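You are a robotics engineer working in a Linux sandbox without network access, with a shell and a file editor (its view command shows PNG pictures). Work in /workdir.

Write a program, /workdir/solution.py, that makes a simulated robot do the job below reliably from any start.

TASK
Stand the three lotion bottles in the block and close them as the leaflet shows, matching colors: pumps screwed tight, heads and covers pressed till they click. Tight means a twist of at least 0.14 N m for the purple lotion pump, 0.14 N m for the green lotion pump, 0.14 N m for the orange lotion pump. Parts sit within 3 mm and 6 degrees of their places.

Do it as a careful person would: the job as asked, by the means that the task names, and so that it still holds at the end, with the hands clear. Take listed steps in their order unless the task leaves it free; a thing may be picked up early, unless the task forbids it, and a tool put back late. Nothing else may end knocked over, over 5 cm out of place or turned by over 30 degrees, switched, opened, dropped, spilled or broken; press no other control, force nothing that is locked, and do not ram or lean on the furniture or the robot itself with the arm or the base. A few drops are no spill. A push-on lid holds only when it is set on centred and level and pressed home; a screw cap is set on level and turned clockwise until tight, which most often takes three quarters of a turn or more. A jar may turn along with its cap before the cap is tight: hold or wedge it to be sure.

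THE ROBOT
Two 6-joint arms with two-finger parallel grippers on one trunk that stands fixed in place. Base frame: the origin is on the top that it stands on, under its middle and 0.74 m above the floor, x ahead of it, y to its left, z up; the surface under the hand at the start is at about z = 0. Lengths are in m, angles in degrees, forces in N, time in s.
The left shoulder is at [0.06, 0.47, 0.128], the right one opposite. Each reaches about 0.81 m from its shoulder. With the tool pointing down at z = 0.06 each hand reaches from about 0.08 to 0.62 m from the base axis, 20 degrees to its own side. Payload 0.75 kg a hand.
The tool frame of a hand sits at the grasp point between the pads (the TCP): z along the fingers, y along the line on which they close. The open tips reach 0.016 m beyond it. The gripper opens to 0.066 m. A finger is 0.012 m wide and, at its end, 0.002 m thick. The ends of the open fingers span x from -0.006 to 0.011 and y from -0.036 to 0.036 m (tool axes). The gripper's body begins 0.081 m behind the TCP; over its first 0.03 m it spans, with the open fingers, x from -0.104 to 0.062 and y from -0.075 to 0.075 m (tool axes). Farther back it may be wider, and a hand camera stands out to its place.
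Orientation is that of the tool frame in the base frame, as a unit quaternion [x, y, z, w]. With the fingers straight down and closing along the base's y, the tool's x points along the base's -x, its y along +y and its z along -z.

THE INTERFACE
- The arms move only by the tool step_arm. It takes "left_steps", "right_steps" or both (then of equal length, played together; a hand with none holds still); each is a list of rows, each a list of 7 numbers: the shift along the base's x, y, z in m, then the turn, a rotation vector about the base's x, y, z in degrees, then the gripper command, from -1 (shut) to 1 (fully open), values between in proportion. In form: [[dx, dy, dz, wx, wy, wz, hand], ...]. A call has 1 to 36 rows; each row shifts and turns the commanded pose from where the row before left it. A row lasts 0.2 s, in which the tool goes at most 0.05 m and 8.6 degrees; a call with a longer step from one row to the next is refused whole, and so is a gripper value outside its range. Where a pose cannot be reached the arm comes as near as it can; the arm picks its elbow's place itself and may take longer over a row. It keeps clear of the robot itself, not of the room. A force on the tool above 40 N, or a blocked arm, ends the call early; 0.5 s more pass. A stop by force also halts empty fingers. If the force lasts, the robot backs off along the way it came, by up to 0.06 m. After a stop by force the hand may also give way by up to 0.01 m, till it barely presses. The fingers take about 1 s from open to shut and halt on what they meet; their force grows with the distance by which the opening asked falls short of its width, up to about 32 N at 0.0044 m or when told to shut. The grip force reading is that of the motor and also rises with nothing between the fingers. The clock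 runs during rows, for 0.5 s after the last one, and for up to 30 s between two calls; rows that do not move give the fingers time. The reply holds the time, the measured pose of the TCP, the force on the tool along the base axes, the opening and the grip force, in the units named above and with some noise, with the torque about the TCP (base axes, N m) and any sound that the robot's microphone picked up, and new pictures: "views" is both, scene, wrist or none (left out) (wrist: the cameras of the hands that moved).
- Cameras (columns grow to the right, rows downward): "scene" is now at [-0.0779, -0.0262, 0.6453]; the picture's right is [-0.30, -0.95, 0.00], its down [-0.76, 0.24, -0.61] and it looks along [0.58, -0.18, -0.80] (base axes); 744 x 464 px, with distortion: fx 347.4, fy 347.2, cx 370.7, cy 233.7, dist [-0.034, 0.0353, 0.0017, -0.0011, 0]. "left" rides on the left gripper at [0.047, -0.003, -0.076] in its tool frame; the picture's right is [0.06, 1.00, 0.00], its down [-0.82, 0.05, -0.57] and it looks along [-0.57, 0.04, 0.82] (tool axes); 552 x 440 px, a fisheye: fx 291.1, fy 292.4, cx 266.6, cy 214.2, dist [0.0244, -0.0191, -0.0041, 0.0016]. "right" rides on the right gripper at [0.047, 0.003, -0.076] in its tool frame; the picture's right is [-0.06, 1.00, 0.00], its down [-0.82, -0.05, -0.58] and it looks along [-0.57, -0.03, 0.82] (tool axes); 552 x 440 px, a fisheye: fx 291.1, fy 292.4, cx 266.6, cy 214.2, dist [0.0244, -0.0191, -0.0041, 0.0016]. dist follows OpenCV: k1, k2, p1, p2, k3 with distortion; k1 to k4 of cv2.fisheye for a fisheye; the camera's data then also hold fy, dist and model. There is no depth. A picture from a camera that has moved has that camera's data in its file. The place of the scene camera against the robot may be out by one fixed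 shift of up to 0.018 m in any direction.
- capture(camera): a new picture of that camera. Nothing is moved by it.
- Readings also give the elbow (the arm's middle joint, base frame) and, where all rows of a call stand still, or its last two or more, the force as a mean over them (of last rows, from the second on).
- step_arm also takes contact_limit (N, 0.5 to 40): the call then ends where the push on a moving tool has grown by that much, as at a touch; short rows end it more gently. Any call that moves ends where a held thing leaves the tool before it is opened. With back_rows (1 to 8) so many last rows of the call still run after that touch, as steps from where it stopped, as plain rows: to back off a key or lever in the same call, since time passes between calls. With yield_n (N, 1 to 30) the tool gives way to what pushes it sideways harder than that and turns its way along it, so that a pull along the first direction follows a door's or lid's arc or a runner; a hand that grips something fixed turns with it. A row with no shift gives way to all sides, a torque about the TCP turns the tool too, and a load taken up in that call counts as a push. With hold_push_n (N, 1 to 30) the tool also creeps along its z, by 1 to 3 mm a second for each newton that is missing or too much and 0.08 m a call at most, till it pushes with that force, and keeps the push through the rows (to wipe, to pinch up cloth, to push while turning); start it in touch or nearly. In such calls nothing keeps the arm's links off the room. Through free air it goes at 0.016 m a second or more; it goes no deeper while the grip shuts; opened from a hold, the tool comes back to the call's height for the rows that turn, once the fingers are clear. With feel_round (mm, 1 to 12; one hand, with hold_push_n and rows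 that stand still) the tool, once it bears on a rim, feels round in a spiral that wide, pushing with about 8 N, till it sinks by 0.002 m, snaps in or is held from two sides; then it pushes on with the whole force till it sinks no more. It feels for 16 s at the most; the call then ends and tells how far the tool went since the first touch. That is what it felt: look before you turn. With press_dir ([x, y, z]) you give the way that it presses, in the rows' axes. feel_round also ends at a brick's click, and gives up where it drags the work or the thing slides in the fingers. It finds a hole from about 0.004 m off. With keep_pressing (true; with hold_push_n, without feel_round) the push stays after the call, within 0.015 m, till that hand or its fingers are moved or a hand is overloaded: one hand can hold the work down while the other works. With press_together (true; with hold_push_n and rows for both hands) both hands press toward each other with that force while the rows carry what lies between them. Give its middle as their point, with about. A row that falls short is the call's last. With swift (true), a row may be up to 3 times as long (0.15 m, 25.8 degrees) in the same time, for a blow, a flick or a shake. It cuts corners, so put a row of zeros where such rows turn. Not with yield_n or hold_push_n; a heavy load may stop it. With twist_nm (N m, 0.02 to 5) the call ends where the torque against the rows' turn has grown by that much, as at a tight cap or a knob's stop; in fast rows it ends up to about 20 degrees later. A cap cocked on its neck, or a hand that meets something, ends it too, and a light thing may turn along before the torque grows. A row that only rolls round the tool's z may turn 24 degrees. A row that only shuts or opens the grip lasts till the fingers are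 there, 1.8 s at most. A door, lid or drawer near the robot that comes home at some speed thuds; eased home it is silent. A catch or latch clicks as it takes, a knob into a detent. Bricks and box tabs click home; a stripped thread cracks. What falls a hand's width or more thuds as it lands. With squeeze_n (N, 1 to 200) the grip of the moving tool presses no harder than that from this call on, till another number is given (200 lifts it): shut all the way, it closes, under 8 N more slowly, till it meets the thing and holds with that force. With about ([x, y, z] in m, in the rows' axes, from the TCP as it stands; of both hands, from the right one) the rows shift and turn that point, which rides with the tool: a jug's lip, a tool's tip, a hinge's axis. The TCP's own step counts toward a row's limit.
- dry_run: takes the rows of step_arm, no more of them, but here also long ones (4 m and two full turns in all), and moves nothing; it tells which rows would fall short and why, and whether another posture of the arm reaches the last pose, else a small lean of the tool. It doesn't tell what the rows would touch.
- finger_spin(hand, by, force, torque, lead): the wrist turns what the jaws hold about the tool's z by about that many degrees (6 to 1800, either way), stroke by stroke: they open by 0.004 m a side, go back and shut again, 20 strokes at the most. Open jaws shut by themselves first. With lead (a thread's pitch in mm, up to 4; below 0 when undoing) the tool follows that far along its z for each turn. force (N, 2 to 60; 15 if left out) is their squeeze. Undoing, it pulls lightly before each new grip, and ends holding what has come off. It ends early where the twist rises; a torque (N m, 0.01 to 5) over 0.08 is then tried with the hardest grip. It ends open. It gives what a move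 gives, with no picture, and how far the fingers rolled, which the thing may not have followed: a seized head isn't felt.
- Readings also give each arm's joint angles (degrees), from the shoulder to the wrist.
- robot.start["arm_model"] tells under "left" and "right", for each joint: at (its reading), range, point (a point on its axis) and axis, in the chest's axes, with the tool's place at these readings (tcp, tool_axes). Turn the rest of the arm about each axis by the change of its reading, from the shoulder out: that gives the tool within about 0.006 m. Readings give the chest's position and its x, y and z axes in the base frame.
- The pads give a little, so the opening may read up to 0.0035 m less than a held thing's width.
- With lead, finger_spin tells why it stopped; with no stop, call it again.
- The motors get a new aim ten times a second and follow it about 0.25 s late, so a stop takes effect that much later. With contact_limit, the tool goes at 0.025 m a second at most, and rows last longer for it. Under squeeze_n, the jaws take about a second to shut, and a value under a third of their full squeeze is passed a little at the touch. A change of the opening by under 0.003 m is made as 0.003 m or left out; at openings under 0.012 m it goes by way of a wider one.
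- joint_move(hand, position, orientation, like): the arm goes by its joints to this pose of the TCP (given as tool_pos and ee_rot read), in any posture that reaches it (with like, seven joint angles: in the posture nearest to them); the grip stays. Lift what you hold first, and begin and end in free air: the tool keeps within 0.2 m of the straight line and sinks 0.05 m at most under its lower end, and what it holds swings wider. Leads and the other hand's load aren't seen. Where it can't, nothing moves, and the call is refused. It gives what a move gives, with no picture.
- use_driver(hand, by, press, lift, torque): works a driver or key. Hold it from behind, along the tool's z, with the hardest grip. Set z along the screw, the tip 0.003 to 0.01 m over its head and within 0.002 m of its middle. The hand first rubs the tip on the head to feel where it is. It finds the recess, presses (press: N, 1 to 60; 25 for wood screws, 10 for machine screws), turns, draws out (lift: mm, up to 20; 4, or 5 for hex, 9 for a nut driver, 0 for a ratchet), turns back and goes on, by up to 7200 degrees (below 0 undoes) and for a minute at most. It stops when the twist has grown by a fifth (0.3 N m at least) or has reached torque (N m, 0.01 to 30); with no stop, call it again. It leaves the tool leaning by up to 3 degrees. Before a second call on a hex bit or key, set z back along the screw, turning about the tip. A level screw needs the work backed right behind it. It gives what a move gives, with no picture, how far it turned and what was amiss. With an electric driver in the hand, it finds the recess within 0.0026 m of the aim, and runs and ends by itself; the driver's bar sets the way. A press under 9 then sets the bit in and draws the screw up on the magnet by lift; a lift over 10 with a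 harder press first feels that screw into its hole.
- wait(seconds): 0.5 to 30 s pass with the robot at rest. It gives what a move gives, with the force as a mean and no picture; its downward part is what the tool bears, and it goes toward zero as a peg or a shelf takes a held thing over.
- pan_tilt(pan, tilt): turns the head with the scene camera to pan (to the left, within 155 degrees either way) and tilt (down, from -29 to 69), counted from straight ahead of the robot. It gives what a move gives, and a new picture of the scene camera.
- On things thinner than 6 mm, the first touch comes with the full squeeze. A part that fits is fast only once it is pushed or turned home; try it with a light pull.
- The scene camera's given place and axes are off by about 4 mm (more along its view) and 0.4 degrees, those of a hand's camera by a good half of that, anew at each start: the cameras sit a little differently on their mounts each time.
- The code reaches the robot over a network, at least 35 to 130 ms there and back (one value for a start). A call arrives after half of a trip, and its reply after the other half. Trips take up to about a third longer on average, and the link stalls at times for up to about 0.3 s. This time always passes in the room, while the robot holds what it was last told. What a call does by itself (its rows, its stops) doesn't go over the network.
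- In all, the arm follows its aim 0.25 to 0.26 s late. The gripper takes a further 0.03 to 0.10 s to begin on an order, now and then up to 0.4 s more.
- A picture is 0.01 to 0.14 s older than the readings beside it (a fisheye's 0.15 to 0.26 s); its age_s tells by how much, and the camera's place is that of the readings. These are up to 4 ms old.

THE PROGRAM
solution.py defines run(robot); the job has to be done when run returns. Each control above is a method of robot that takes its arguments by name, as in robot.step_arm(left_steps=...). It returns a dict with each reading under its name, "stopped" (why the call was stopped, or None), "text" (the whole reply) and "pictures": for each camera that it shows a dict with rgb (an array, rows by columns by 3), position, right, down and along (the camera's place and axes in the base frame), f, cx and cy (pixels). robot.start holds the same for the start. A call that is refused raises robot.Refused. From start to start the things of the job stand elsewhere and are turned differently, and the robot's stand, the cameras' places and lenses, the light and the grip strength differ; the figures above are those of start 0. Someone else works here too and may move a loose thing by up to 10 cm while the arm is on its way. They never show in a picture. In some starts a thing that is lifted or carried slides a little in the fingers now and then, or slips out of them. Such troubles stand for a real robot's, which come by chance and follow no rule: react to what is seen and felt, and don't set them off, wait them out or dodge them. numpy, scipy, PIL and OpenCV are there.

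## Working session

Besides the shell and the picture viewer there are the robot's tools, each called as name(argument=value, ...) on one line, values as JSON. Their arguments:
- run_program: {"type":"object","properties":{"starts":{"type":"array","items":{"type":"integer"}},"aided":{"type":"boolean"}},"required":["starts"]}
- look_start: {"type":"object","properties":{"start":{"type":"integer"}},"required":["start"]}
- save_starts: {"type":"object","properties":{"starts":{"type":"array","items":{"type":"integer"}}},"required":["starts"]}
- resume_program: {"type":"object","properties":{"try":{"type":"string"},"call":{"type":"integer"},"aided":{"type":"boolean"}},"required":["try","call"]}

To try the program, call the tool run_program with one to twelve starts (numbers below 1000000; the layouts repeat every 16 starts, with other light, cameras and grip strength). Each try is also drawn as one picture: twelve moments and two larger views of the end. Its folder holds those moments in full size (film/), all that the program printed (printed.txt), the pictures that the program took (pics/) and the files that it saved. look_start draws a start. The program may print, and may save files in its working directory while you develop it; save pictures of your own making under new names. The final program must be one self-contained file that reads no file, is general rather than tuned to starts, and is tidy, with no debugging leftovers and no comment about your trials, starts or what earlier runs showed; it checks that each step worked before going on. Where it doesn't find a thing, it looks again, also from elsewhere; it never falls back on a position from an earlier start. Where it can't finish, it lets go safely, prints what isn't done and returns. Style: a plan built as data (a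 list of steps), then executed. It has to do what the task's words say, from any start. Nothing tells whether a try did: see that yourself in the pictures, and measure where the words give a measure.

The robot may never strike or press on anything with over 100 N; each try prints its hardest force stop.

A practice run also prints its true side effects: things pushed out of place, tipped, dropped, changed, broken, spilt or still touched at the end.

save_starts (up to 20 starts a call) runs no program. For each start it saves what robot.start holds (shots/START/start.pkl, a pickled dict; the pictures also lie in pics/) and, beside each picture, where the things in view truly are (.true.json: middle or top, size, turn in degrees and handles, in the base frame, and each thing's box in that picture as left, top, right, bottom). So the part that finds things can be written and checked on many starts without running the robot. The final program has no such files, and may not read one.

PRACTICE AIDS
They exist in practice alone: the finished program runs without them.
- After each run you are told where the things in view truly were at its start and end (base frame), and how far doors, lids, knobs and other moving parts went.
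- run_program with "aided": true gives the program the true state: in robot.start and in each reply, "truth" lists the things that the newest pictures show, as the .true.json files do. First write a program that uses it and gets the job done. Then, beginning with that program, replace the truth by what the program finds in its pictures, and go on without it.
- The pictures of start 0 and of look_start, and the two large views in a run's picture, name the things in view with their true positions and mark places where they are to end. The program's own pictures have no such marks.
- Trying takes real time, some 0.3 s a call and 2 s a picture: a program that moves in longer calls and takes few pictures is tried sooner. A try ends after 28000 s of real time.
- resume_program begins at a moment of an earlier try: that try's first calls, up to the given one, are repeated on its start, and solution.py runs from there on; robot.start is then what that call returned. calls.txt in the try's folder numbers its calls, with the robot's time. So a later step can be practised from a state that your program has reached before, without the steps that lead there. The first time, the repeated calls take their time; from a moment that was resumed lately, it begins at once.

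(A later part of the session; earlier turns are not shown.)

```bash
cd /workdir && cat src/e_arm.py
```

```text
# ---------------------------------------------------------------- driving an arm

FULL_OPENING = 0.066
CAMERA, SIGHT = np.array([0.047, 0, -0.0757]), unit(np.array([-0.57, 0, 0.82]))  # in tool axes
SLACK = DEG * np.array([0.4, 1.3, 0.65, 1.5, 1.7, 1.5])  # by how much each joint trails its command, per N m
STIFFNESS = 2500  # N / m, of the hand against what it presses on


class Trouble(Exception):
    """A step did not go as planned; the robot looks again and plans anew."""


class Link:
    """Calls the robot and keeps its newest readings."""

    def __init__(self, robot):
        self.robot, self.state, self.snaps = robot, dict(robot.start), 0

    def call(self, name, **arguments):
        try:
            reply = getattr(self.robot, name)(**arguments)
        except self.robot.Refused as refusal:
            raise Trouble(f"{name} was refused: {refusal}") from None
        self.state = {key: value for key, value in self.state.items() if "mean" not in key} | reply
        self.snaps += "snap" in str(reply.get("heard"))
        return reply


def sag(hand, q):
    """By how much each soft joint's command has to lead it to bear the arm's weight."""
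    _, axes, T = chain(hand, q)
    upper, fore = np.sin(q[1] + CRANK), np.sin(q[1] + q[2])
    wrist = axes @ np.cross(Z, T[:3, 2]) * [0, 0, 0, -0.7, -0.5, 0]
    return DEG * (wrist + [0, -0.24 - 1.55 * upper - 0.24 * fore, -0.2 + 0.1 * upper - 0.2 * fore, 0, 0, 0])


def friction(hand, q):
    """By how much more a moving joint trails its command; at the shoulder that grows with the load."""
    return SLACK * [0.08, 0.41 + 0.305 * abs(sag(hand, q)[1]) / DEG, 0.55, 0.03, 0.115, 0.02]


class Arm:
    """One arm, moved in true (calibrated) coordinates. Its commands lead the joints by sag and friction."""

    def __init__(self, link, hand, calibration):
        self.link, self.hand, self.calibration = link, hand, calibration
        self.opening, self.load, self.camera_shifts = FULL_OPENING, 0.0, []

    def reading(self, name):
        return np.array(self.link.state[f"{self.hand}_{name}"], float)

    @property
    def q(self):
        coarse = self.reading("joint angles")[[0, 1, 3, 4, 5, 6]] * DEG
        T = pose(self.reading("tool_pos"), Rotation.from_quat(self.reading("ee_rot")).as_matrix())
        fine = inverse_near(self.hand, T, coarse)
        return fine if np.abs(fine - coarse).max() < 2 * DEG else coarse

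    @property
    def pose(self):
        return self.calibration.tool(self.hand, self.q)

    @property
    def width(self):
        return float(self.reading("gripper_width"))

    def joints(self, T):
        return self.calibration.joints(self.hand, T)

    def eased(self, T):
        """T, leaning outward as far as it takes to keep the elbow well bent."""
        axis = np.cross(unit((T[:3, 3] - SHOULDER[self.hand]) * [1, 1, 0]), Z)
        leaning = [nudged(T, np.r_[axis * lean * DEG, 0 * Z]) for lean in range(0, 11, 2)]
        return next((L for L in leaning if self.joints(L)[2] > 44 * DEG), leaning[-1])

    def load_torques(self, q):
        return -self.load * jacobian(self.hand, q)[5]

    def strain(self):
        """The joints' torques that the arm's own weight and its load do not explain."""
        if f"{self.hand}_mean force" not in self.link.state:
            self.play(may_stop=True)
        q = self.q
        points, axes, _ = chain(self.hand, q)
        torques = np.cross(axes, points[3] - points) @ self.reading("mean force") + axes @ self.reading("torque")
        return torques - self.load_torques(q) - [0, 0.135 - 0.094 * sag(self.hand, q)[1] / DEG, 0.06, 0, 0, 0]

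    def lead(self):
        """The share of each joint's friction by which the command now leads it."""
        limit = 1.2 + 0.4 * self.load
        return np.clip(-SLACK * self.strain() / friction(self.hand, self.q), -limit, limit)

    def contact(self):
        """The force on the tool that friction does not explain."""
        excess = self.strain() + self.lead() * friction(self.hand, self.q) / SLACK
        return np.linalg.lstsq(jacobian(self.hand, self.q)[3:].T, excess, rcond=None)[0]

    def play(self, twists=(), still=3, may_stop=False, **options):
        """Moves the command by the twists, then rests. Returns the last reply."""
        grip, rows = float(np.clip(2 * self.opening / FULL_OPENING - 1, -1, 1)), []
        for step in twists:
            n = int(max(norm(step[3:]) / 0.049, norm(step[:3]) / (8.4 * DEG))) + 1
            rows += [[*step[3:] / n, *step[:3] / n / DEG, grip]] * n
        rows += [[0, 0, 0, 0, 0, 0, grip]] * still
        for batch in np.array_split(rows, (len(rows) + 35) // 36):
            reply = self.link.call("step_arm", **{f"{self.hand}_steps": batch.tolist()}, **options)
            if reply["stopped"] and not may_stop:
                raise Trouble(f"the {self.hand} arm was stopped: {reply['stopped']}")
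            if reply["stopped"]:
                break
        return reply

    def commands(self, targets):
        """The twists that take the command through pairs of joint angles and leads."""
        poses = [forward(self.hand, q + sag(self.hand, q) - SLACK * self.load_torques(q) + by * friction(self.hand, q))
                 for q, by in [(self.q, self.lead()), *targets]]
        return list(map(twist_between, poses, poses[1:]))

    def leading(self, path):
        """Pairs each posture of a path with the leads that get the joints there."""
        lead = self.lead()
        for q, step in zip(path, np.diff(path, axis=0, prepend=[self.q])):
            lead = np.where(np.abs(step) > 0.02 * DEG, np.sign(step), lead)
            yield q, lead

    def joint_path(self, poses):
        path = self.joints(np.array(poses))
        if not np.isfinite(path).all() or np.abs(np.diff(path, axis=0, prepend=[self.q])).max() > 45 * DEG:
            raise Trouble("a pose is out of reach")
        return path

    def follow(self, path, **options):
        """Runs through a list of joint angles."""
        return self.play(self.commands(self.leading(path)), **options)

    def move(self, T, pace=0.008, **options):
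        """Goes straight to T, by `pace` in each row."""
        start = self.pose
        step = twist_between(start, T)
        n = int(max(norm(step[3:]), norm(step[:3]) / 8) / pace) + 1
        return self.follow(self.joint_path([nudged(start, step * k / n) for k in range(1, n + 1)]), **options)

    def settle(self, T, across, along, rounds=8):
        """Corrects the command until the tool rests at T, sparing the sticky shoulder; gives way to what it touches."""
        limits = np.r_[[1.2 * DEG] * 3, across, across, along]
        for _ in range(rounds):
            lead, force, q, miss = self.lead(), self.contact(), self.q, twist_between(self.pose, T) / limits
            if norm(force) > 4:
                self.play([np.r_[0 * Z, force / STIFFNESS]])
                break
            if max(norm(miss[:3]), norm(miss[3:5]), abs(miss[5])) < 1:
                break
            for used in (np.arange(6) != 1, np.ones(6)):
                J = jacobian(self.hand, q) / limits[:, None] * used
                step = np.linalg.solve(J.T @ J + 0.05 / DEG ** 2 * np.eye(6), J.T @ miss)
                if norm(miss - J @ step) < 0.7:
                    break
            off = np.abs(J * step).max(0) > 0.3
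            self.play(self.commands([(q + 0.9 * off * step, np.where(off, np.sign(step), 0.7 * lead))]))
        miss = twist_between(self.pose, T)
        if norm(miss[3:5]) > 0.005 or abs(miss[5]) > along + 0.004:
            raise Trouble("the hand could not be brought into place")

    def take_picture(self):
        """A view from the hand's camera, its place freed of the steady shift between camera and tool readings."""
        view = View(self.hand, self.play(still=2, views="wrist")["pictures"][self.hand], self.q)
        self.camera_shifts.append(view.eye - carry(forward(self.hand, view.q), CAMERA + 0.0028 * SIDE[self.hand] * Y))
        view.read = shifted(view.read, -np.mean(self.camera_shifts, 0))
        view.T = self.calibration.camera(view)
        view.mask_fingers(self.pose, self.width)
        return view

    def set_jaws(self, opening, **options):
        self.opening = opening
        return self.play(**options)

    def push(self, force, rows=10, **options):
        """Creeps straight down until it presses with the force, then takes the load off again."""
        reply = self.play(still=rows, may_stop=True, hold_push_n=force, press_dir=[0, 0, -1], **options)
        self.play(may_stop=True)
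        load = self.link.state.get(f"{self.hand}_mean force", 0 * Z)[2]
        if load > 5:
            self.play([np.r_[0 * Z, (load - 3) / STIFFNESS * Z]])
        return reply
```

```bash
cd /workdir && cat src/f_plan.py
```

```text
# ---------------------------------------------------------------- clearance and paths

JOINT_LOW = np.array([-170, -25, 26, -165, 15, -168]) * DEG
JOINT_HIGH = np.array([170, 67, 160, 165, 120, 168]) * DEG
STAND = [cylinder(0.06, 0, 0.7)] + [cylinder(radius, 0, top).placed(pose(SHOULDER[hand] * [1, 1, 0]))
                                    for hand in HANDS for radius, top in ((0.125, 0.025), (0.08, 0.17))]
WALLS = [box((0.3, side * 0.7, 0.5), (1, 0.1, 0.5)) for side in (-1, 1)] + [box((0.82, 0, 0.5), (0.1, 1, 0.5))]
BODY_BALLS = np.array([[x, y, -0.085, 0.018] for x in (-0.01, 0.01) for y in np.linspace(-0.064, 0.064, 6)]
                      + [[0.051, 0, -0.080, 0.017], [0.035, 0, -0.092, 0.016], [-0.055, 0, -0.115, 0.028]]
                      + [[x, y, z, 0.016] for x, z in ((-0.075, -0.103), (-0.098, -0.098), (-0.105, -0.120),
                                                       (-0.08, -0.128)) for y in (-0.013, 0.013)]
                      + [[0, 0, z, 0.042] for z in (-0.125, -0.16, -0.2)])


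@functools.cache
def hand_balls(opening):
    """Balls (x, y, z, radius) in tool axes that outline the hand, with some room to spare."""
    sections, balls = np.array(FINGER_SECTIONS)[::-1], []
    for side, z in itertools.product((-1, 1), np.r_[0.016, 0.012, 0.007, np.arange(0, -0.07, -0.008)]):
        x0, x1, y0, y1 = (np.interp(z, sections[:, 0], column) for column in sections[:, 1:].T)
        spare = np.interp(z, [-0.04, 0.012], [0.002, 0.0003])
        balls += [[x, side * (opening / 2 + y), z, spare] for x in np.linspace(x0, x1, 3) for y in (y0, y1)]
    return np.vstack([balls, BODY_BALLS])


def ball_gaps(T, balls, solids, enough=0.03):
    """For each pose in the stack T: the least gap between the balls, carried by it, and the solids."""
    gaps = np.full(len(T), enough)
    if len(T) == 0:
        return gaps
    groups = np.pad(balls, ((0, -len(balls) % 12), (0, 0)), "edge").reshape(-1, 12, 4)
    middles, turns = groups[..., :3].mean(1), T[:, :3, :3].transpose(0, 2, 1)
    radii = (norm(groups[..., :3] - middles[:, None]) + groups[..., 3]).max(1) + enough
    middles = middles @ turns + T[:, None, :3, 3]
    low, high = middles.min(0) - radii[:, None], middles.max(0) + radii[:, None]
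    for solid in solids:
        extent = np.abs(solid.T[:3, :3]) @ solid.half
        near = np.nonzero(((low < solid.T[:3, 3] + extent) & (high > solid.T[:3, 3] - extent)).all(1))[0]
        if len(near):
            i, k = np.nonzero(solid.distance(middles[:, near]) < radii[near])
            points = groups[near[k], :, :3] @ turns[i] + T[i, None, :3, 3]
            np.minimum.at(gaps, i, (solid.distance(points) - groups[near[k], :, 3]).min(1))
    return gaps


def elbow_of(hand, q):
    heading, slope = SIDE[hand] * q[..., 0], q[..., 1] + CRANK
    way = np.stack([np.cos(heading) * np.sin(slope), np.sin(heading) * np.sin(slope), np.cos(slope)], -1)
    return SHOULDER[hand] + UPPER_ARM * way


def posture_ok(hand, T, q, solids):
    """Which postures keep within the joints' range, with the forearm clear of hand and solids."""
    ok = ((q > JOINT_LOW) & (q < JOINT_HIGH)).all(1)
    elbow, wrist = elbow_of(hand, q[ok]), carry_each(T[ok], -HAND_LENGTH * Z)
    forearm = elbow[:, None] + np.linspace(0, 0.9, 8)[:, None] * (wrist - elbow)[:, None]
    clear = norm(forearm - carry_each(T[ok], np.array([-0.09, 0, -0.117]))[:, None]).min(1) > 0.07
    for solid in solids:
        if solid.T[2, 3] + solid.half.max() > 0.16 and solid is not TABLE:
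            clear &= solid.distance(forearm).min(1) > 0.04
    ok[ok] = clear
    return ok


def arm_solids(hand, T):
    """Solids that hold an arm whose tool is at T."""
    joints = [SHOULDER[hand], np.nan_to_num(elbow_of(hand, inverse(hand, T))), carry(T, -HAND_LENGTH * Z)]
    limbs = [cylinder(0.05, -0.03, norm(b - a) + 0.03).placed(pose(a, turn_onto(Z, unit(b - a))))
             for a, b in zip(joints, joints[1:])]
    return limbs + [box((-0.025, 0, -0.11), (0.095, 0.08, 0.045)).placed(T), box((0, 0, -0.025), (0.03, 0.065, 0.042)).placed(T)]


def joint_path(hand, a, b):
    """Joint angles from a to b, spaced to be played as rows, slower near both ends."""
    sweep = max(np.abs(b - a).max(), np.abs(b - a)[[1, 2, 4]].sum() / 2)
    step = twist_between(forward(hand, a), forward(hand, b))
    n = int(max(norm(step[3:]) / 0.03, norm(step[:3]) / (7 * DEG), sweep / (7 * DEG))) + 2
    share = np.arange(1, n + 1) / n
    return a + (share - 0.08 * np.sin(2 * np.pi * share))[:, None] * (b - a)


def waypoints(hand, q, chance):
    """Postures by which the hand may get away from q: higher, drawn back, aside, or nearer to a raised rest."""
    T, rest = forward(hand, q), np.r_[np.clip(q[0], 20 * DEG, 75 * DEG), 0, 75 * DEG, 0, 75 * DEG, q[5]]
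    lifted = [shifted(T, up * Z) @ pose(-back * Z) for up in (0, 0.025, 0.05, 0.09, 0.15) for back in (0, 0.03, 0.07)]
    lifted += [shifted(T, rot(Z * way) @ shift) for way in ANGLES[::6] for shift in ([0.03, 0, 0.01], [0.06, 0, 0.06])]
    share = chance.uniform(0, 1, (60, 1))
    blends = q + share * (rest - q + chance.normal(0, DEG, (60, 6)) * [20, 10, 15, 15, 15, 25])
    found = np.vstack([q, inverse(hand, np.array(lifted[1:])), blends])
    return found[np.isfinite(found).all(1)]


def free_path(arm, goal, balls, solids, chance, margin):
    """A short joint path to the goal, over two waypoints, that keeps the balls clear of the solids."""
    tools = np.array([arm.calibration.tool(arm.hand, q) for q in (arm.q, goal)])
    end_gaps = ball_gaps(tools, balls, solids)
    first, last = waypoints(arm.hand, arm.q, chance), waypoints(arm.hand, goal, chance)
    nodes = np.vstack([first, last])

    @functools.cache
    def leg(i, j):
        """The path between two nodes, or None if it is not clear."""
        if i == j:
            return nodes[:0]
        path = joint_path(arm.hand, nodes[i], nodes[j])
        postures = np.vstack([path, (path + np.vstack([nodes[i], path[:-1]])) / 2])
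        T = np.array([arm.calibration.tool(arm.hand, q) for q in postures])
        away = norm(T[:, None, :3, 3] - tools[:, :3, 3])
        needed = np.minimum((end_gaps - 0.003 + 8 * margin * away).min(1), margin)
        ok = (posture_ok(arm.hand, T, postures, solids) | (away[:, 0] < 0.03)).all()
        return path if ok and (ball_gaps(T, balls, solids) >= needed).all() else None

    n = len(first)
    lengths = norm((nodes[:, None] - nodes) * [1, 1, 0.8, 0.4, 0.4, 0.2]) + 0.05 * (1 - np.eye(len(nodes)))
    totals = lengths[0, :n, None] + lengths[:n, n:] + lengths[n:, n]
    for _ in range(300):
        i, j = np.unravel_index(totals.argmin(), totals.shape)
        if leg(0, i) is None:
            totals[i] = np.inf
        elif leg(n + j, n) is None:
            totals[:, j] = np.inf
        elif leg(i, n + j) is None:
            totals[i] += 0.06
            totals[:, j] += 0.06
            totals[i, j] = np.inf
        else:
            return np.vstack([leg(0, i), leg(i, n + j), leg(n + j, n)])
    return None


# ---------------------------------------------------------------- grasps, and routes by way of regrasps

PAD_MIDDLE, TIP_REACH = 0.0027, 0.016
ANGLES = np.arange(-180, 180, 7.5) * DEG
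STATIONS = ((0.22, 0.0), (0.24, 0.09), (0.24, -0.09), (0.24, 0.2), (0.18, -0.2))


@dataclass
class Site:
    """A pose in which a part rests, and the shifts, each from there, by which it is lifted out."""
    T: np.ndarray
    way_out: np.ndarray
    lean: float = 61 * DEG
    seat: bool = False


@dataclass
class Grasp:
    hand: str
    tool: np.ndarray
    width: float
    opening: float
    cost: float


def grasp_pose(grip, turn, lean, middle=PAD_MIDDLE):
    """The tool in a part's axes."""
    return pose(grip[0] * Z, downward(turn, lean)) @ pose((-middle, 0, grip[1] - TIP_REACH))


@functools.cache
def holds_of(kind):
    """The ways in which a part can sit in the fingers: the tool in the part's axes, and the width."""
    shape, tools, widths = SHAPES[kind], [], []
    for grip in shape.grips:
        poses = np.array([grasp_pose(grip, turn, lean) for turn in ANGLES[::48 if shape.round else 12] for lean in ANGLES])
        tools += list(poses[ball_gaps(poses, hand_balls(grip[2] + 0.002), shape.solids) > 0])
        widths += [grip[2]] * (len(tools) - len(widths))
    return np.array(tools), np.array(widths)


def withdrawn(shape, tool, share=1.0):
    """The tool drawn back along its fingers until it is clear of the part."""
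    height, depth, _ = shape.grips[0]
    return tool @ pose(-share * max(shape.top - height + depth + 0.006, 0.038) * Z)


def about_axis(shape):
    """The turns about its axis that leave a part as it is."""
    return np.array([pose(turn=rot(Z * turn)) for turn in (ANGLES if shape.round else [0])])


def discomfort(q):
    """A cost for postures near the joints' limits or the end of the arm's reach."""
    limits = ramp(np.minimum(q - JOINT_LOW, JOINT_HIGH - q), 14 * DEG, 0)
    stretch = ramp(q[:, 2], 62 * DEG, 30 * DEG)
    return 0.3 * (limits ** 2).sum(1) + 0.25 * stretch ** 2 + 0.04 * q[:, 3] ** 2 + 0.01 * q[:, 5] ** 2


class Planner:
    """Plans the hands' poses for one part among the other solids; `chance` varies its choices."""

    def __init__(self, calibration, part, obstacles, parked, chance=None):
        self.calibration, self.part, self.shape = calibration, part, part.shape
        self.obstacles, self.parked, self.chance = obstacles, parked, chance
        self.board = calibration.solids(["board"])[0]
        self.solids = [TABLE, self.board, *obstacles]
        self.holds, self.widths = holds_of(part.kind)
        self.main = self.widths == self.widths[0]

    def gaps(self, stages, opening):
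        """The hand's clearance along each column of poses; that of its tips counts threefold."""
        balls, tools = hand_balls(round(opening, 4)), stages.reshape(-1, 4, 4)
        tips, rest = balls[balls[:, 2] >= 0], balls[balls[:, 2] < 0]
        gaps = np.minimum(3 * ball_gaps(tools, tips, self.solids, 0.003), ball_gaps(tools, rest, self.solids, 0.009))
        return gaps.reshape(stages.shape[:2]).min(0)

    def reach(self, hand, stages):
        """The discomfort of running through each column of tool poses; infinite where the arm cannot."""
        ok, cost, last = np.ones(stages.shape[1], bool), np.zeros(stages.shape[1]), None
        for tools in stages:
            q = self.calibration.joints(hand, tools)
            ok[ok] = posture_ok(hand, tools[ok], q[ok], self.obstacles + self.parked[hand])
            ok &= last is None or np.abs(q - last).max(1) < 50 * DEG
            cost, last = np.fmax(cost, discomfort(q)), q
        return np.where(ok, cost, np.inf)

    def rate(self, site, tools, width):
        """Per hand and tool pose: the cost of taking or leaving the part at a site, and the opening to use."""
        lean, roll = np.arccos(np.clip(-tools[:, 2, 2], -1, 1)), np.abs(tools[:, 2, 1])
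        index = np.nonzero((lean < site.lean) & (roll < (0.51 if site.seat else 0.73)))[0]
        stages = np.array([withdrawn(self.shape, tools), tools, *(tools + pose(s) - np.eye(4) for s in site.way_out)])
        costs = np.full((2, len(tools)), np.inf)
        costs[:, index] = [(3 if site.seat else 1) * self.reach(hand, stages[:, index]) for hand in HANDS]
        index = index[np.isfinite(costs[:, index]).any(0)]
        carried = self.gaps(stages[1:, index], width)
        crowding, openings = np.full(len(tools), np.inf), np.zeros(len(tools))
        for play, extra in ((0.018, 0), (0.012, 0.05), (0.007, 0.3)):
            undecided = (crowding[index] > extra + 0.05) & (carried > -0.002)
            index, carried = index[undecided], carried[undecided]
            back, at = stages[:2, index]
            gap = np.minimum(carried, self.gaps(np.array([at, 0.4 * back + 0.6 * at, back]), width + play))
            cost = np.where(gap > -0.002, extra + 1.2 * (1 - gap / 0.009) ** 2, np.inf)
            openings[index[cost < crowding[index]]] = width + play
            crowding[index] = np.minimum(crowding[index], cost)
        costs += crowding + 2 * roll ** 2 + (0.6 if site.seat else 0.25) * (lean / site.lean) ** 2
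        return costs + (0 if self.chance is None else self.chance.uniform(0, 0.8, costs.shape)), openings

    def choose(self, site, tools, width, hands=HANDS):
        """The best of the tool poses at a site."""
        costs, openings = self.rate(site, tools, width)
        costs[[hand not in hands for hand in HANDS]] = np.inf
        h, i = np.unravel_index(costs.argmin(), costs.shape)
        return Grasp(HANDS[h], tools[i], width, openings[i], costs[h, i])

    def release(self, hold, site):
        """The best way to leave the held part at a site."""
        return self.choose(site, site.T @ about_axis(self.shape) @ inv(hold.grip), hold.width, [hold.arm.hand])

    def starts(self):
        """The part's present pose, with each way out that is free."""
        T = self.part.T
        if self.shape.round and abs(T[2, 2]) < 0.95:
            T = T @ pose(turn=rot(Z * np.arctan2(T[2, 1], T[2, 0])))
        allowed = min(ball_gaps(T[None], self.shape.balls, self.obstacles)[0], 0.001) - 0.0015

        def free(*corners):
            shifts = np.vstack([np.linspace(a, b, 12) for a, b in zip((0 * Z, *corners), corners)])
            return ball_gaps(np.array([shifted(T, s) for s in shifts]), self.shape.balls, self.obstacles).min() > allowed

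        if self.part.upright or free(0.09 * Z):
            return [Site(T, np.array([max(0.035, self.part.upright * (0.003 - self.shape.bottom)) * Z]))]
        sites = []
        for turn, lift in itertools.product(ANGLES[::6], (0.008, 0.022, 0.036)):
            slides = [rot(Z * turn) @ [slide, 0, lift] for slide in (0.012, 0.024, 0.036, 0.05, 0.07, 0.09, 0.11)]
            slides = [s for s in slides if free(lift * Z, s, s + (0.088 - lift) * Z)]
            sites += [Site(T, np.array([lift * Z, s, s + (0.078 - lift) * Z])) for s in slides[:2 if lift < 0.01 else 1]]
        return sites

    def stations(self):
        """Free, level spots where the part may be set down, in each useful posture."""
        grid = np.array(list(itertools.product(np.arange(0.1, 0.3, 0.01), np.arange(-0.28, 0.281, 0.01), [0])))
        room = np.min([solid.distance(grid + 0.026 * Z) for solid in self.obstacles], 0)
        on_board = np.all([self.board.distance(grid + 0.03 * way) < 0 for way in (X, -X, Y, -Y)], 0)
        level = on_board | (self.board.distance(grid) > 0.04)
        R = self.part.T[:3, :3]
        side = np.abs(R[2, :2]).argmax()
        lying = rot(Y * np.pi / 2) if self.shape.round else turn_onto(R[:, side] * np.sign(R[2, side]), Z) @ R
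        postures = [] if self.part.kind == "pump" else [(np.eye(3), self.shape.half[2])]
        if self.part.kind == "pump" or not self.part.upright:
            postures.append((lying, self.shape.half[0]))
        sites = []
        for anchor, (R, height) in itertools.product(STATIONS, postures):
            i = np.where(level, np.minimum(room, 0.07) - 0.25 * norm(grid[:, :2] - anchor), -1).argmax()
            place = grid[i] + (height + BOARD_TOP * on_board[i] + 0.0004) * Z
            poses = np.array([pose(place, rot(Z * turn) @ R) for turn in ANGLES[::48 if self.shape.round and R[2, 2] > 0.5 else 4]])
            sites += [Site(T, np.array([0.035 * Z])) for T in poses[ball_gaps(poses, self.shape.balls, self.obstacles) > 0.012]]
        return sites

    def options(self, site, wanted):
        """Per hand and wanted hold: the cost of the best grasp at a site, and that grasp."""
        costs, grasps = np.full((2, len(self.holds)), np.inf), {}
        for width in set(self.widths[wanted]):
            index = np.nonzero(wanted & (self.widths == width))[0]
            tools = site.T @ about_axis(self.shape)[::2 if abs(site.T[2, 2]) > 0.95 else 1] @ self.holds[index, None]
            rated, openings = self.rate(site, tools.reshape(-1, 4, 4), width)
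            rated, openings = rated.reshape(2, *tools.shape[:2]), openings.reshape(tools.shape[:2])
            costs[:, index] = rated.min(2) + 0.3 * ~self.main[index]
            for h, i in np.argwhere(np.isfinite(costs[:, index])):
                j = rated[h, i].argmin()
                grasps[h * len(self.holds) + index[i]] = Grasp(HANDS[h], tools[i, j], width, openings[i, j], rated[h, i, j])
        return costs.ravel(), grasps

    def pickups(self):
        return [(site, self.options(site, self.main | (site.T[2, 2] < 0.7))) for site in self.starts()]

    @property
    def difficulty(self):
        """The cost of the easiest grasp of the part where it is."""
        return min([costs.min() for _, (costs, _) in self.pickups] + [9])

    def route(self, seat, direct):
        """The first leg of the cheapest route to the seat: the site to leave, the grasp, the site to go to."""
        if self.difficulty >= 9:
            raise Trouble(f"no hand can take the {self.part}")
        sites, options = map(list, zip((seat, self.options(seat, self.main)), *self.pickups))
        starts = slice(1, len(sites))
        usable = np.isfinite([costs for costs, _ in options[starts]]).reshape(-1, len(self.holds)).any(0)
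        if not direct or min((costs + options[0][0]).min() for costs, _ in options[starts]) > 1.1:
            sites += self.stations()
            options += [self.options(site, self.main | usable) for site in sites[starts.stop:]]
        costs = np.array([costs for costs, _ in options])
        legs = np.array([1 + (row + costs).min(1) for row in costs])
        legs[:, starts] = np.inf
        legs[starts, 0] += 0 if direct else np.inf
        remaining = np.r_[0, np.full(len(sites) - 1, np.inf)]
        for _ in range(3):
            remaining = np.minimum(remaining, (legs + remaining).min(1))
        totals = legs[starts] + remaining
        if not np.isfinite(totals).any():
            raise Trouble(f"there is no way to bring the {self.part} to its place")
        a, b = np.unravel_index(totals.argmin(), totals.shape)
        return sites[1 + a], options[1 + a][1][(costs[1 + a] + costs[b]).argmin()], sites[b]

    def stroke(self, middle):
        """The hand, and the longest run of tool poses, for turning the part clockwise about this middle."""
        site, best = Site(pose(middle), np.array([0 * Z])), (-np.inf, None, None)
        for lean in np.array([0, 5, -5, 10, -10, 18]) * DEG:
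            tools = site.T @ about_axis(self.shape)[::-1] @ grasp_pose((0, 0.0025), 0, lean, 0)
            clear = self.gaps(tools[None], self.widths[0] + 0.016) > 0.006
            for hand, cost in zip(HANDS, np.where(clear, self.rate(site, tools, self.widths[0])[0], np.inf)):
                q = self.calibration.joints(hand, tools)
                for first, count in itertools.product(np.nonzero(np.isfinite(cost))[0], (9, 13, 19, 25, 33)):
                    run = (first + np.arange(count)) % len(tools)
                    worth = count / 33 - cost[run].max() - 3 * abs(lean) - 0.7 * (lean != 0)
                    if worth > best[0] and np.abs(np.diff(q[run], axis=0)).max() < 20 * DEG:
                        best = worth, hand, tools[run]
        if best[1] is None:
            raise Trouble(f"no hand can turn the {self.part}")
        return best[1:]

    def viewpoint(self, side):
        """The hand and tool pose whose camera shows the part best from the given direction."""
        turns = [downward(yaw, lean * DEG) for yaw in ANGLES[::2] for lean in (-15, 0, 15, 30, 42)]
        tools = np.array([pose(self.part.middle - R @ (distance * SIGHT + CAMERA), R)
                          for R in turns for distance in (0.16, 0.2, 0.25)])
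        eyes = carry_each(tools, CAMERA)
        clear = ball_gaps(tools, hand_balls(FULL_OPENING), self.solids + self.part.solids) > 0.02
        for solid in self.obstacles:
            clear &= ~solid.hides(self.part.middle, eyes)
        worth = unit(eyes - self.part.middle) @ side - 2 * norm(eyes - self.part.middle)
        worth = np.where(clear, worth - 0.3 * np.array([self.reach(hand, tools[None]) for hand in HANDS]), -np.inf)
        if not np.isfinite(worth).any():
            raise Trouble(f"no camera can look at the {self.part}")
        h, i = np.unravel_index(worth.argmax(), worth.shape)
        return HANDS[h], tools[i]
```

```bash
cd /workdir && sed -n 1,300p src/g_steps.py
```

```text
# ---------------------------------------------------------------- the job

@dataclass
class Seat:
    """Where a kind of part ends, and how it gets there. All heights but the first count from that place."""
    height: float  # of its origin over the pocket's floor
    loose: float  # where it rests before it is fastened
    entry: float  # where it can catch on a rim
    clear: float  # where it is free of what is below
    lean: float  # the most that the hand may lean, in degrees
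    push: float  # the force with which it is set on
    base: str  # the part that it goes on


SEATS = {"bottle": Seat(0.035, 0.0, 0.0238, 0.05, 46, 5, None),
         "pump": Seat(0.07955, 0.005, 0.01475, 0.085, 61, 5, "bottle"),
         "head": Seat(0.1093, 0.002, 0.0065, 0.026, 46, 14, "pump"),
         "cover": Seat(0.1058, 0.002, 0.006, 0.042, 46, 14, "head")}
RECIPE = (("bottle", ("place",)), ("pump", ("place", "screw")), ("head", ("place", "press")), ("cover", ("place", "press")))
TWIST, PITCH, MOST_PRESS = 0.2, 0.0033, 32
TRIES, ROUNDS = 6, 24

PARK = (0.30, 0.42, 0.25, 0, 0)
SURVEY = np.array([(0.40, 0.16, 0.19, -15, -8), (0.25, 0.04, 0.19, 35, -10), (0.30, 0.14, 0.20, 75, -10),
                   (0.12, 0.16, 0.20, 80, 0), (0.15, 0.12, 0.21, -75, 10), (0.25, 0.26, 0.20, -178, -5),
                   (0.22, 0.28, 0.22, -25, 0), (0.36, 0.36, 0.19, -90, 12), (0.47, 0.27, 0.19, -140, -12),
                   (0.42, 0.12, 0.19, -175, -15)])
UNSEEN = box((0.3, 0, 0), (0.32, 0.45, 0.145))


def mirrored(hand, x, y, z, yaw, lean):
    """A tool pose given for the left arm, for either arm."""
    return pose((x, -SIDE[hand] * y, z), downward(-SIDE[hand] * yaw * DEG, lean * DEG))


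@dataclass
class Hold:
    """A part in a hand; `grip` is its pose in the tool's axes."""
    arm: Arm
    part: Part
    grip: np.ndarray
    width: float
    down: np.ndarray  # where gravity pointed, in the tool's axes, when the part was last seen

    @property
    def is_firm(self):
        return abs(self.arm.width + 0.001 - self.width) < 0.004


@dataclass
class Step:
    action: str
    part: Part


class Job:
    def __init__(self, robot):
        self.link, self.calibration = Link(robot), Calibration()
        self.arms = {hand: Arm(self.link, hand, self.calibration) for hand in HANDS}
        self.parts = {(colour, kind): Part(colour, kind) for kind in SHAPES for colour in COLOURS}
        self.hold, self.chance = None, np.random.default_rng(0)

    # ------------------------------------------------------------ what stands where

    def other(self, arm):
        return next(a for a in self.arms.values() if a is not arm)

    def base(self, part):
        return self.parts.get((part.colour, SEATS[part.kind].base))

    def seat_pose(self, part, above=0.0):
        return self.calibration.place("block") @ pose(POCKETS[part.colour] + (SEATS[part.kind].height + above) * Z)

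    def seat(self, part):
        seat = SEATS[part.kind]
        return Site(self.seat_pose(part, seat.loose), np.array([(seat.clear - seat.loose) * Z]), seat.lean * DEG, True)

    def over_seat(self, part):
        """How high the part stands over its final place; infinite if it is anywhere else."""
        if part.T is None:
            return np.inf
        miss = inv(self.seat_pose(part)) @ part.T
        straight = miss[2, 2] > np.cos(25 * DEG) and (part.shape.round or miss[0, 0] > np.cos(20 * DEG))
        return miss[2, 3] if straight and norm(miss[:2, 3]) < 0.004 and miss[2, 3] > -0.004 else np.inf

    def is_set_on(self, part):
        seat = SEATS[part.kind]
        return self.over_seat(part) < (seat.loose + seat.entry) / 2

    def part_solids(self, *without):
        return [s for part in self.parts.values() if part not in without for s in part.solids]

    def solids(self, *without):
        return self.calibration.solids() + self.part_solids(*without)

    def planner(self, part, extra=()):
        stand = [Solid(s.T, s.half + 0.008 * (s.half[2] > 0.05), True) for s in STAND]
        obstacles = [*self.calibration.solids(["block", "rack", "leaflet"]), *self.part_solids(part), *stand, *WALLS, *extra]
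        parked = {hand: arm_solids(other, mirrored(other, *PARK)) for hand, other in zip(HANDS, HANDS[::-1])}
        return Planner(self.calibration, part, obstacles, parked, self.chance if part.failures else None)

    # ------------------------------------------------------------ moving and looking

    def travel(self, arm, T, extra=()):
        """Takes the hand, with what it holds, through free air to T."""
        balls, held = hand_balls(round(max(arm.opening, arm.width), 3)), []
        if self.hold and self.hold.arm is arm:
            held, own = [self.hold.part], self.hold.part.shape.balls
            balls = np.vstack([balls, np.c_[carry(self.hold.grip, own[:, :3]), own[:, 3]]])
        other = self.other(arm)
        solids = [TABLE, *STAND, *WALLS, *self.solids(*held), *arm_solids(other.hand, other.pose), *extra]
        for margin in (0.022, 0.014, 0.008, 0.004) if np.isfinite(arm.joints(T)).all() else ():
            path = free_path(arm, arm.joints(T), balls, solids, self.chance, margin)
            if path is not None:
                return arm.follow(path)
        raise Trouble(f"the {arm.hand} arm has no free way")

    def park(self, arm, extra=()):
        T = mirrored(arm.hand, *PARK)
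        if norm(arm.pose[:3, 3] - T[:3, 3]) > 0.03:
            arm.opening = min(arm.opening, arm.width)
            self.travel(arm, T, extra)

    def call_in(self, hand):
        """The arm of this hand, with the other one out of its way."""
        self.park(self.other(self.arms[hand]))
        return self.arms[hand]

    @contextlib.contextmanager
    def block_measured(self):
        """Lets the parts that stand in the block go along with it while its place is measured."""
        riders, before = [p for p in self.parts.values() if self.is_set_on(p)], self.calibration.place("block")
        yield
        for part in riders:
            part.T = self.seat_pose(part) if part.done else self.calibration.place("block") @ inv(before) @ part.T

    def look(self, arm):
        """Takes a picture with the arm's camera and refines the calibration by it."""
        view = arm.take_picture()
        view.screens = arm_solids(self.other(arm).hand, self.other(arm).pose)
        if self.hold:
            self.hold.part.T = arm.pose @ self.hold.grip
        self.calibration.drift(arm.hand)
        with self.block_measured():
            view.met = self.calibration.update(view, self.part_solids())
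        view.to_arm = self.calibration.camera(view) @ inv(view.T)
        self.calibration.balance(view)
        return view

    def watch(self, arm):
        """Takes a picture, in which block and rack have to be where they were."""
        view = self.look(arm)
        for name in ("block", "rack"):
            if len(view.met[name]) >= 40 and view.met[name].mean() < 0.25:
                raise Trouble(f"the {name} is not where it was")
        return view

    def refit(self, part, view, prior):
        """Corrects the part's pose by a picture; the part has to be near if that place is in plain sight."""
        solids = self.solids(part)
        T, quality = fit(part, part.T, [view], solids, prior)
        if quality < 0.5 and not self.is_set_on(part):
            nearby = [shifted(part.T, rot(Z * turn) @ X * far) for turn in ANGLES[::6] for far in (0.007, 0.014)]
            there, better = max((fit(part, start, [view], solids, prior) for start in nearby), key=lambda f: f[1])
            T, quality = (there, better) if better > max(quality + 0.15, 0.5) else (T, quality)
        self.note("refit", part, T, quality)
        part.quality = quality
        if quality > 0.33:
            part.T = T
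        elif (outline(part, part.T, view, solids)[:, 9:11] == 0).all(1).sum() >= 12:
            raise Trouble(f"the {part} is not where it should be")

    def check_hold(self, view):
        """Measures how the part sits in the fingers. Returns how far it has slid, at its ends."""
        hold, part = self.hold, self.hold.part
        if not hold.is_firm:
            raise Trouble(f"the {part} is not in the fingers")
        tool, solids = inv(view.to_arm) @ hold.arm.pose, self.solids(part)

        def best_fit(slides, turn, shift):
            prior = spread((1, turn, 1), (shift, 0.0008, shift), tool[:3, :3])
            reaches = (0.004, 0.003, 0.002, 0.0012, 0.0006)
            return max((fit(part, tool @ pose(s) @ hold.grip, [view], solids, prior, reaches) for s in slides), key=lambda f: f[1])

        down = unit(-tool[2, :3] * [1, 0, 1])
        ways = [down] + [hold.down] * bool(hold.down @ down < 0.98)
        T, quality = best_fit([0 * X], 1.5, 0.0015)
        self.note("hold", part, T, quality, tool @ hold.grip)
        for slides, turn, shift, gain, least in (
                ([way * far for way in ways for far in np.arange(0.004, 0.025, 0.004)], 2, 0.003, 0.1, 0.35),
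                ([rot(Y * way) @ X * 0.005 for way in ANGLES[::6]], 10, 0.005, 0.25, 0.6)):
            slid, better = best_fit(slides, turn, shift)
            if better > max(quality + gain, least):
                T, quality = slid, better
                self.note("hold", part, slid, better, tool @ hold.grip)
        ends = np.outer([part.shape.bottom, part.shape.top], Z)
        before, hold.grip, hold.down = hold.grip, inv(tool) @ T, down
        return norm(carry(hold.grip, ends) - carry(before, ends)).max()

    def look_at(self, part, side):
        hand, tool = self.planner(part).viewpoint(side)
        arm = self.call_in(hand)
        arm.opening = FULL_OPENING
        self.travel(arm, tool)
        return self.look(arm)

    def sweep(self, arm, attempt):
        """Takes the hand's camera over its half of the table; later attempts vary the viewpoints."""
        arm.opening, views = FULL_OPENING, []
        for stop in SURVEY + (attempt > 0) * self.chance.uniform(-1, 1, SURVEY.shape) * [0.025, 0.04, 0, 12, 4]:
            with contextlib.suppress(Trouble):
                self.travel(arm, mirrored(arm.hand, *stop), [UNSEEN])
                views.append(self.look(arm))
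        self.park(arm, [UNSEEN])
        met = np.concatenate([[0], *(m for view in views for m in view.met.values())])
        if met.mean() < 0.68 - 0.04 * attempt:
            self.calibration.forget(arm.hand)
            raise Trouble(f"the {arm.hand} camera's pictures do not agree")
        return views

    def survey(self, attempt):
        """Looks over the whole table with the head, then with each hand, and finds all parts."""
        for arm in self.arms.values():
            self.park(arm, [UNSEEN])
        pan = 4 + (attempt > 0) * self.chance.uniform(-4, 4)
        overview = View("scene", self.link.call("pan_tilt", pan=pan, tilt=54)["pictures"]["scene"])
        self.calibration.balance(overview)
        with self.block_measured():
            for name in FIXTURES:
                if not (self.calibration.confirm_fixture(overview, name) or self.calibration.find_fixture(overview, name)):
                    raise Trouble(f"the {name} was not found")
        views = [overview] + [view for arm in self.arms.values() for view in self.sweep(arm, attempt)]
        for view in views:
            self.calibration.update(view, keep=False)
            self.calibration.balance(view)
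        self.find(self.review(views), views)
        for part in self.parts.values():
            part.gap = min(part.gap, self.over_seat(part)) if self.is_set_on(part) else np.inf

    def review(self, views):
        """Confirms the parts that are known, from the top of each bottle down. Returns the others."""
        lost = []
        for colour in COLOURS:
            capped = False
            for part in (self.parts[colour, kind] for kind in reversed(SHAPES)):
                if not (capped and part.done) and not self.confirm(part, views):
                    part.T, part.done = None, False
                    lost.append(part)
                capped |= self.is_set_on(part)
        return lost

    def confirm(self, part, views):
        """Whether the part is still about where it was last; refines its pose."""
        if part.T is None:
            return False
        T, quality = fit_again(part, part.T, views, self.solids(part))
        self.note("confirm", part, T, quality)
        part.T = T
        part.done &= self.is_set_on(part)
        return quality > (0.4 if part.done else 0.5)

    def find(self, parts, views):
        """Searches for the parts; looks closely at those whose pose, label or open end is in doubt."""
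        for closer in (True, False):
            for part in parts:
                part.T = None
            find_parts({part: self.seat_pose(part, SEATS[part.kind].loose) for part in parts}, views, self.solids())
            vague = [p for p in parts if closer and p.T is not None and p.quality < 0.55]
            for part, way in itertools.product(vague, ANGLES[::16]):
                with contextlib.suppress(Trouble):
                    views.append(self.look_at(part, rot(Z * way) @ unit(X + Z)))
            if not vague:
                break
        for part in parts:
            part.T = part.T if part.quality > 0.4 else None
        for part in (p for p in parts if p.T is not None):
            faces = [-Z, Z] if part.shape.round else [-X, X, -Y, Y]
            for side in [part.T[:3, :3] @ face for face in faces]:
                if orient(part, views, self.solids(part)) < 0.6 and side[2] > -0.5:
                    with contextlib.suppress(Trouble):
                        views.append(self.look_at(part, side))
            self.note("found", part, part.T, part.quality, orient(part, views, self.solids(part)))

    # ------------------------------------------------------------ handling

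    def aim(self, arm, part, tool, opening):
        """Takes the open hand to before the part. Returns the tool pose, corrected by a look from there."""
        arm.opening = opening
        self.travel(arm, arm.eased(withdrawn(part.shape, tool)))
        view, before = self.watch(arm), part.T
        self.refit(part, view, spread((0.7, 0.7, 5) if part.upright else (2, 2, 5), (0.003, 0.003, 0.001)))
        return view.to_arm @ part.T @ inv(before) @ tool

    def reach_for(self, arm, part, tool, across=0.001, along=0.0012):
        near = withdrawn(part.shape, tool, 0.6)
        arm.move(near)
        arm.settle(near, 0.0015, 0.006, 2)
        arm.move(withdrawn(part.shape, tool, 0.04), 0.005)
```

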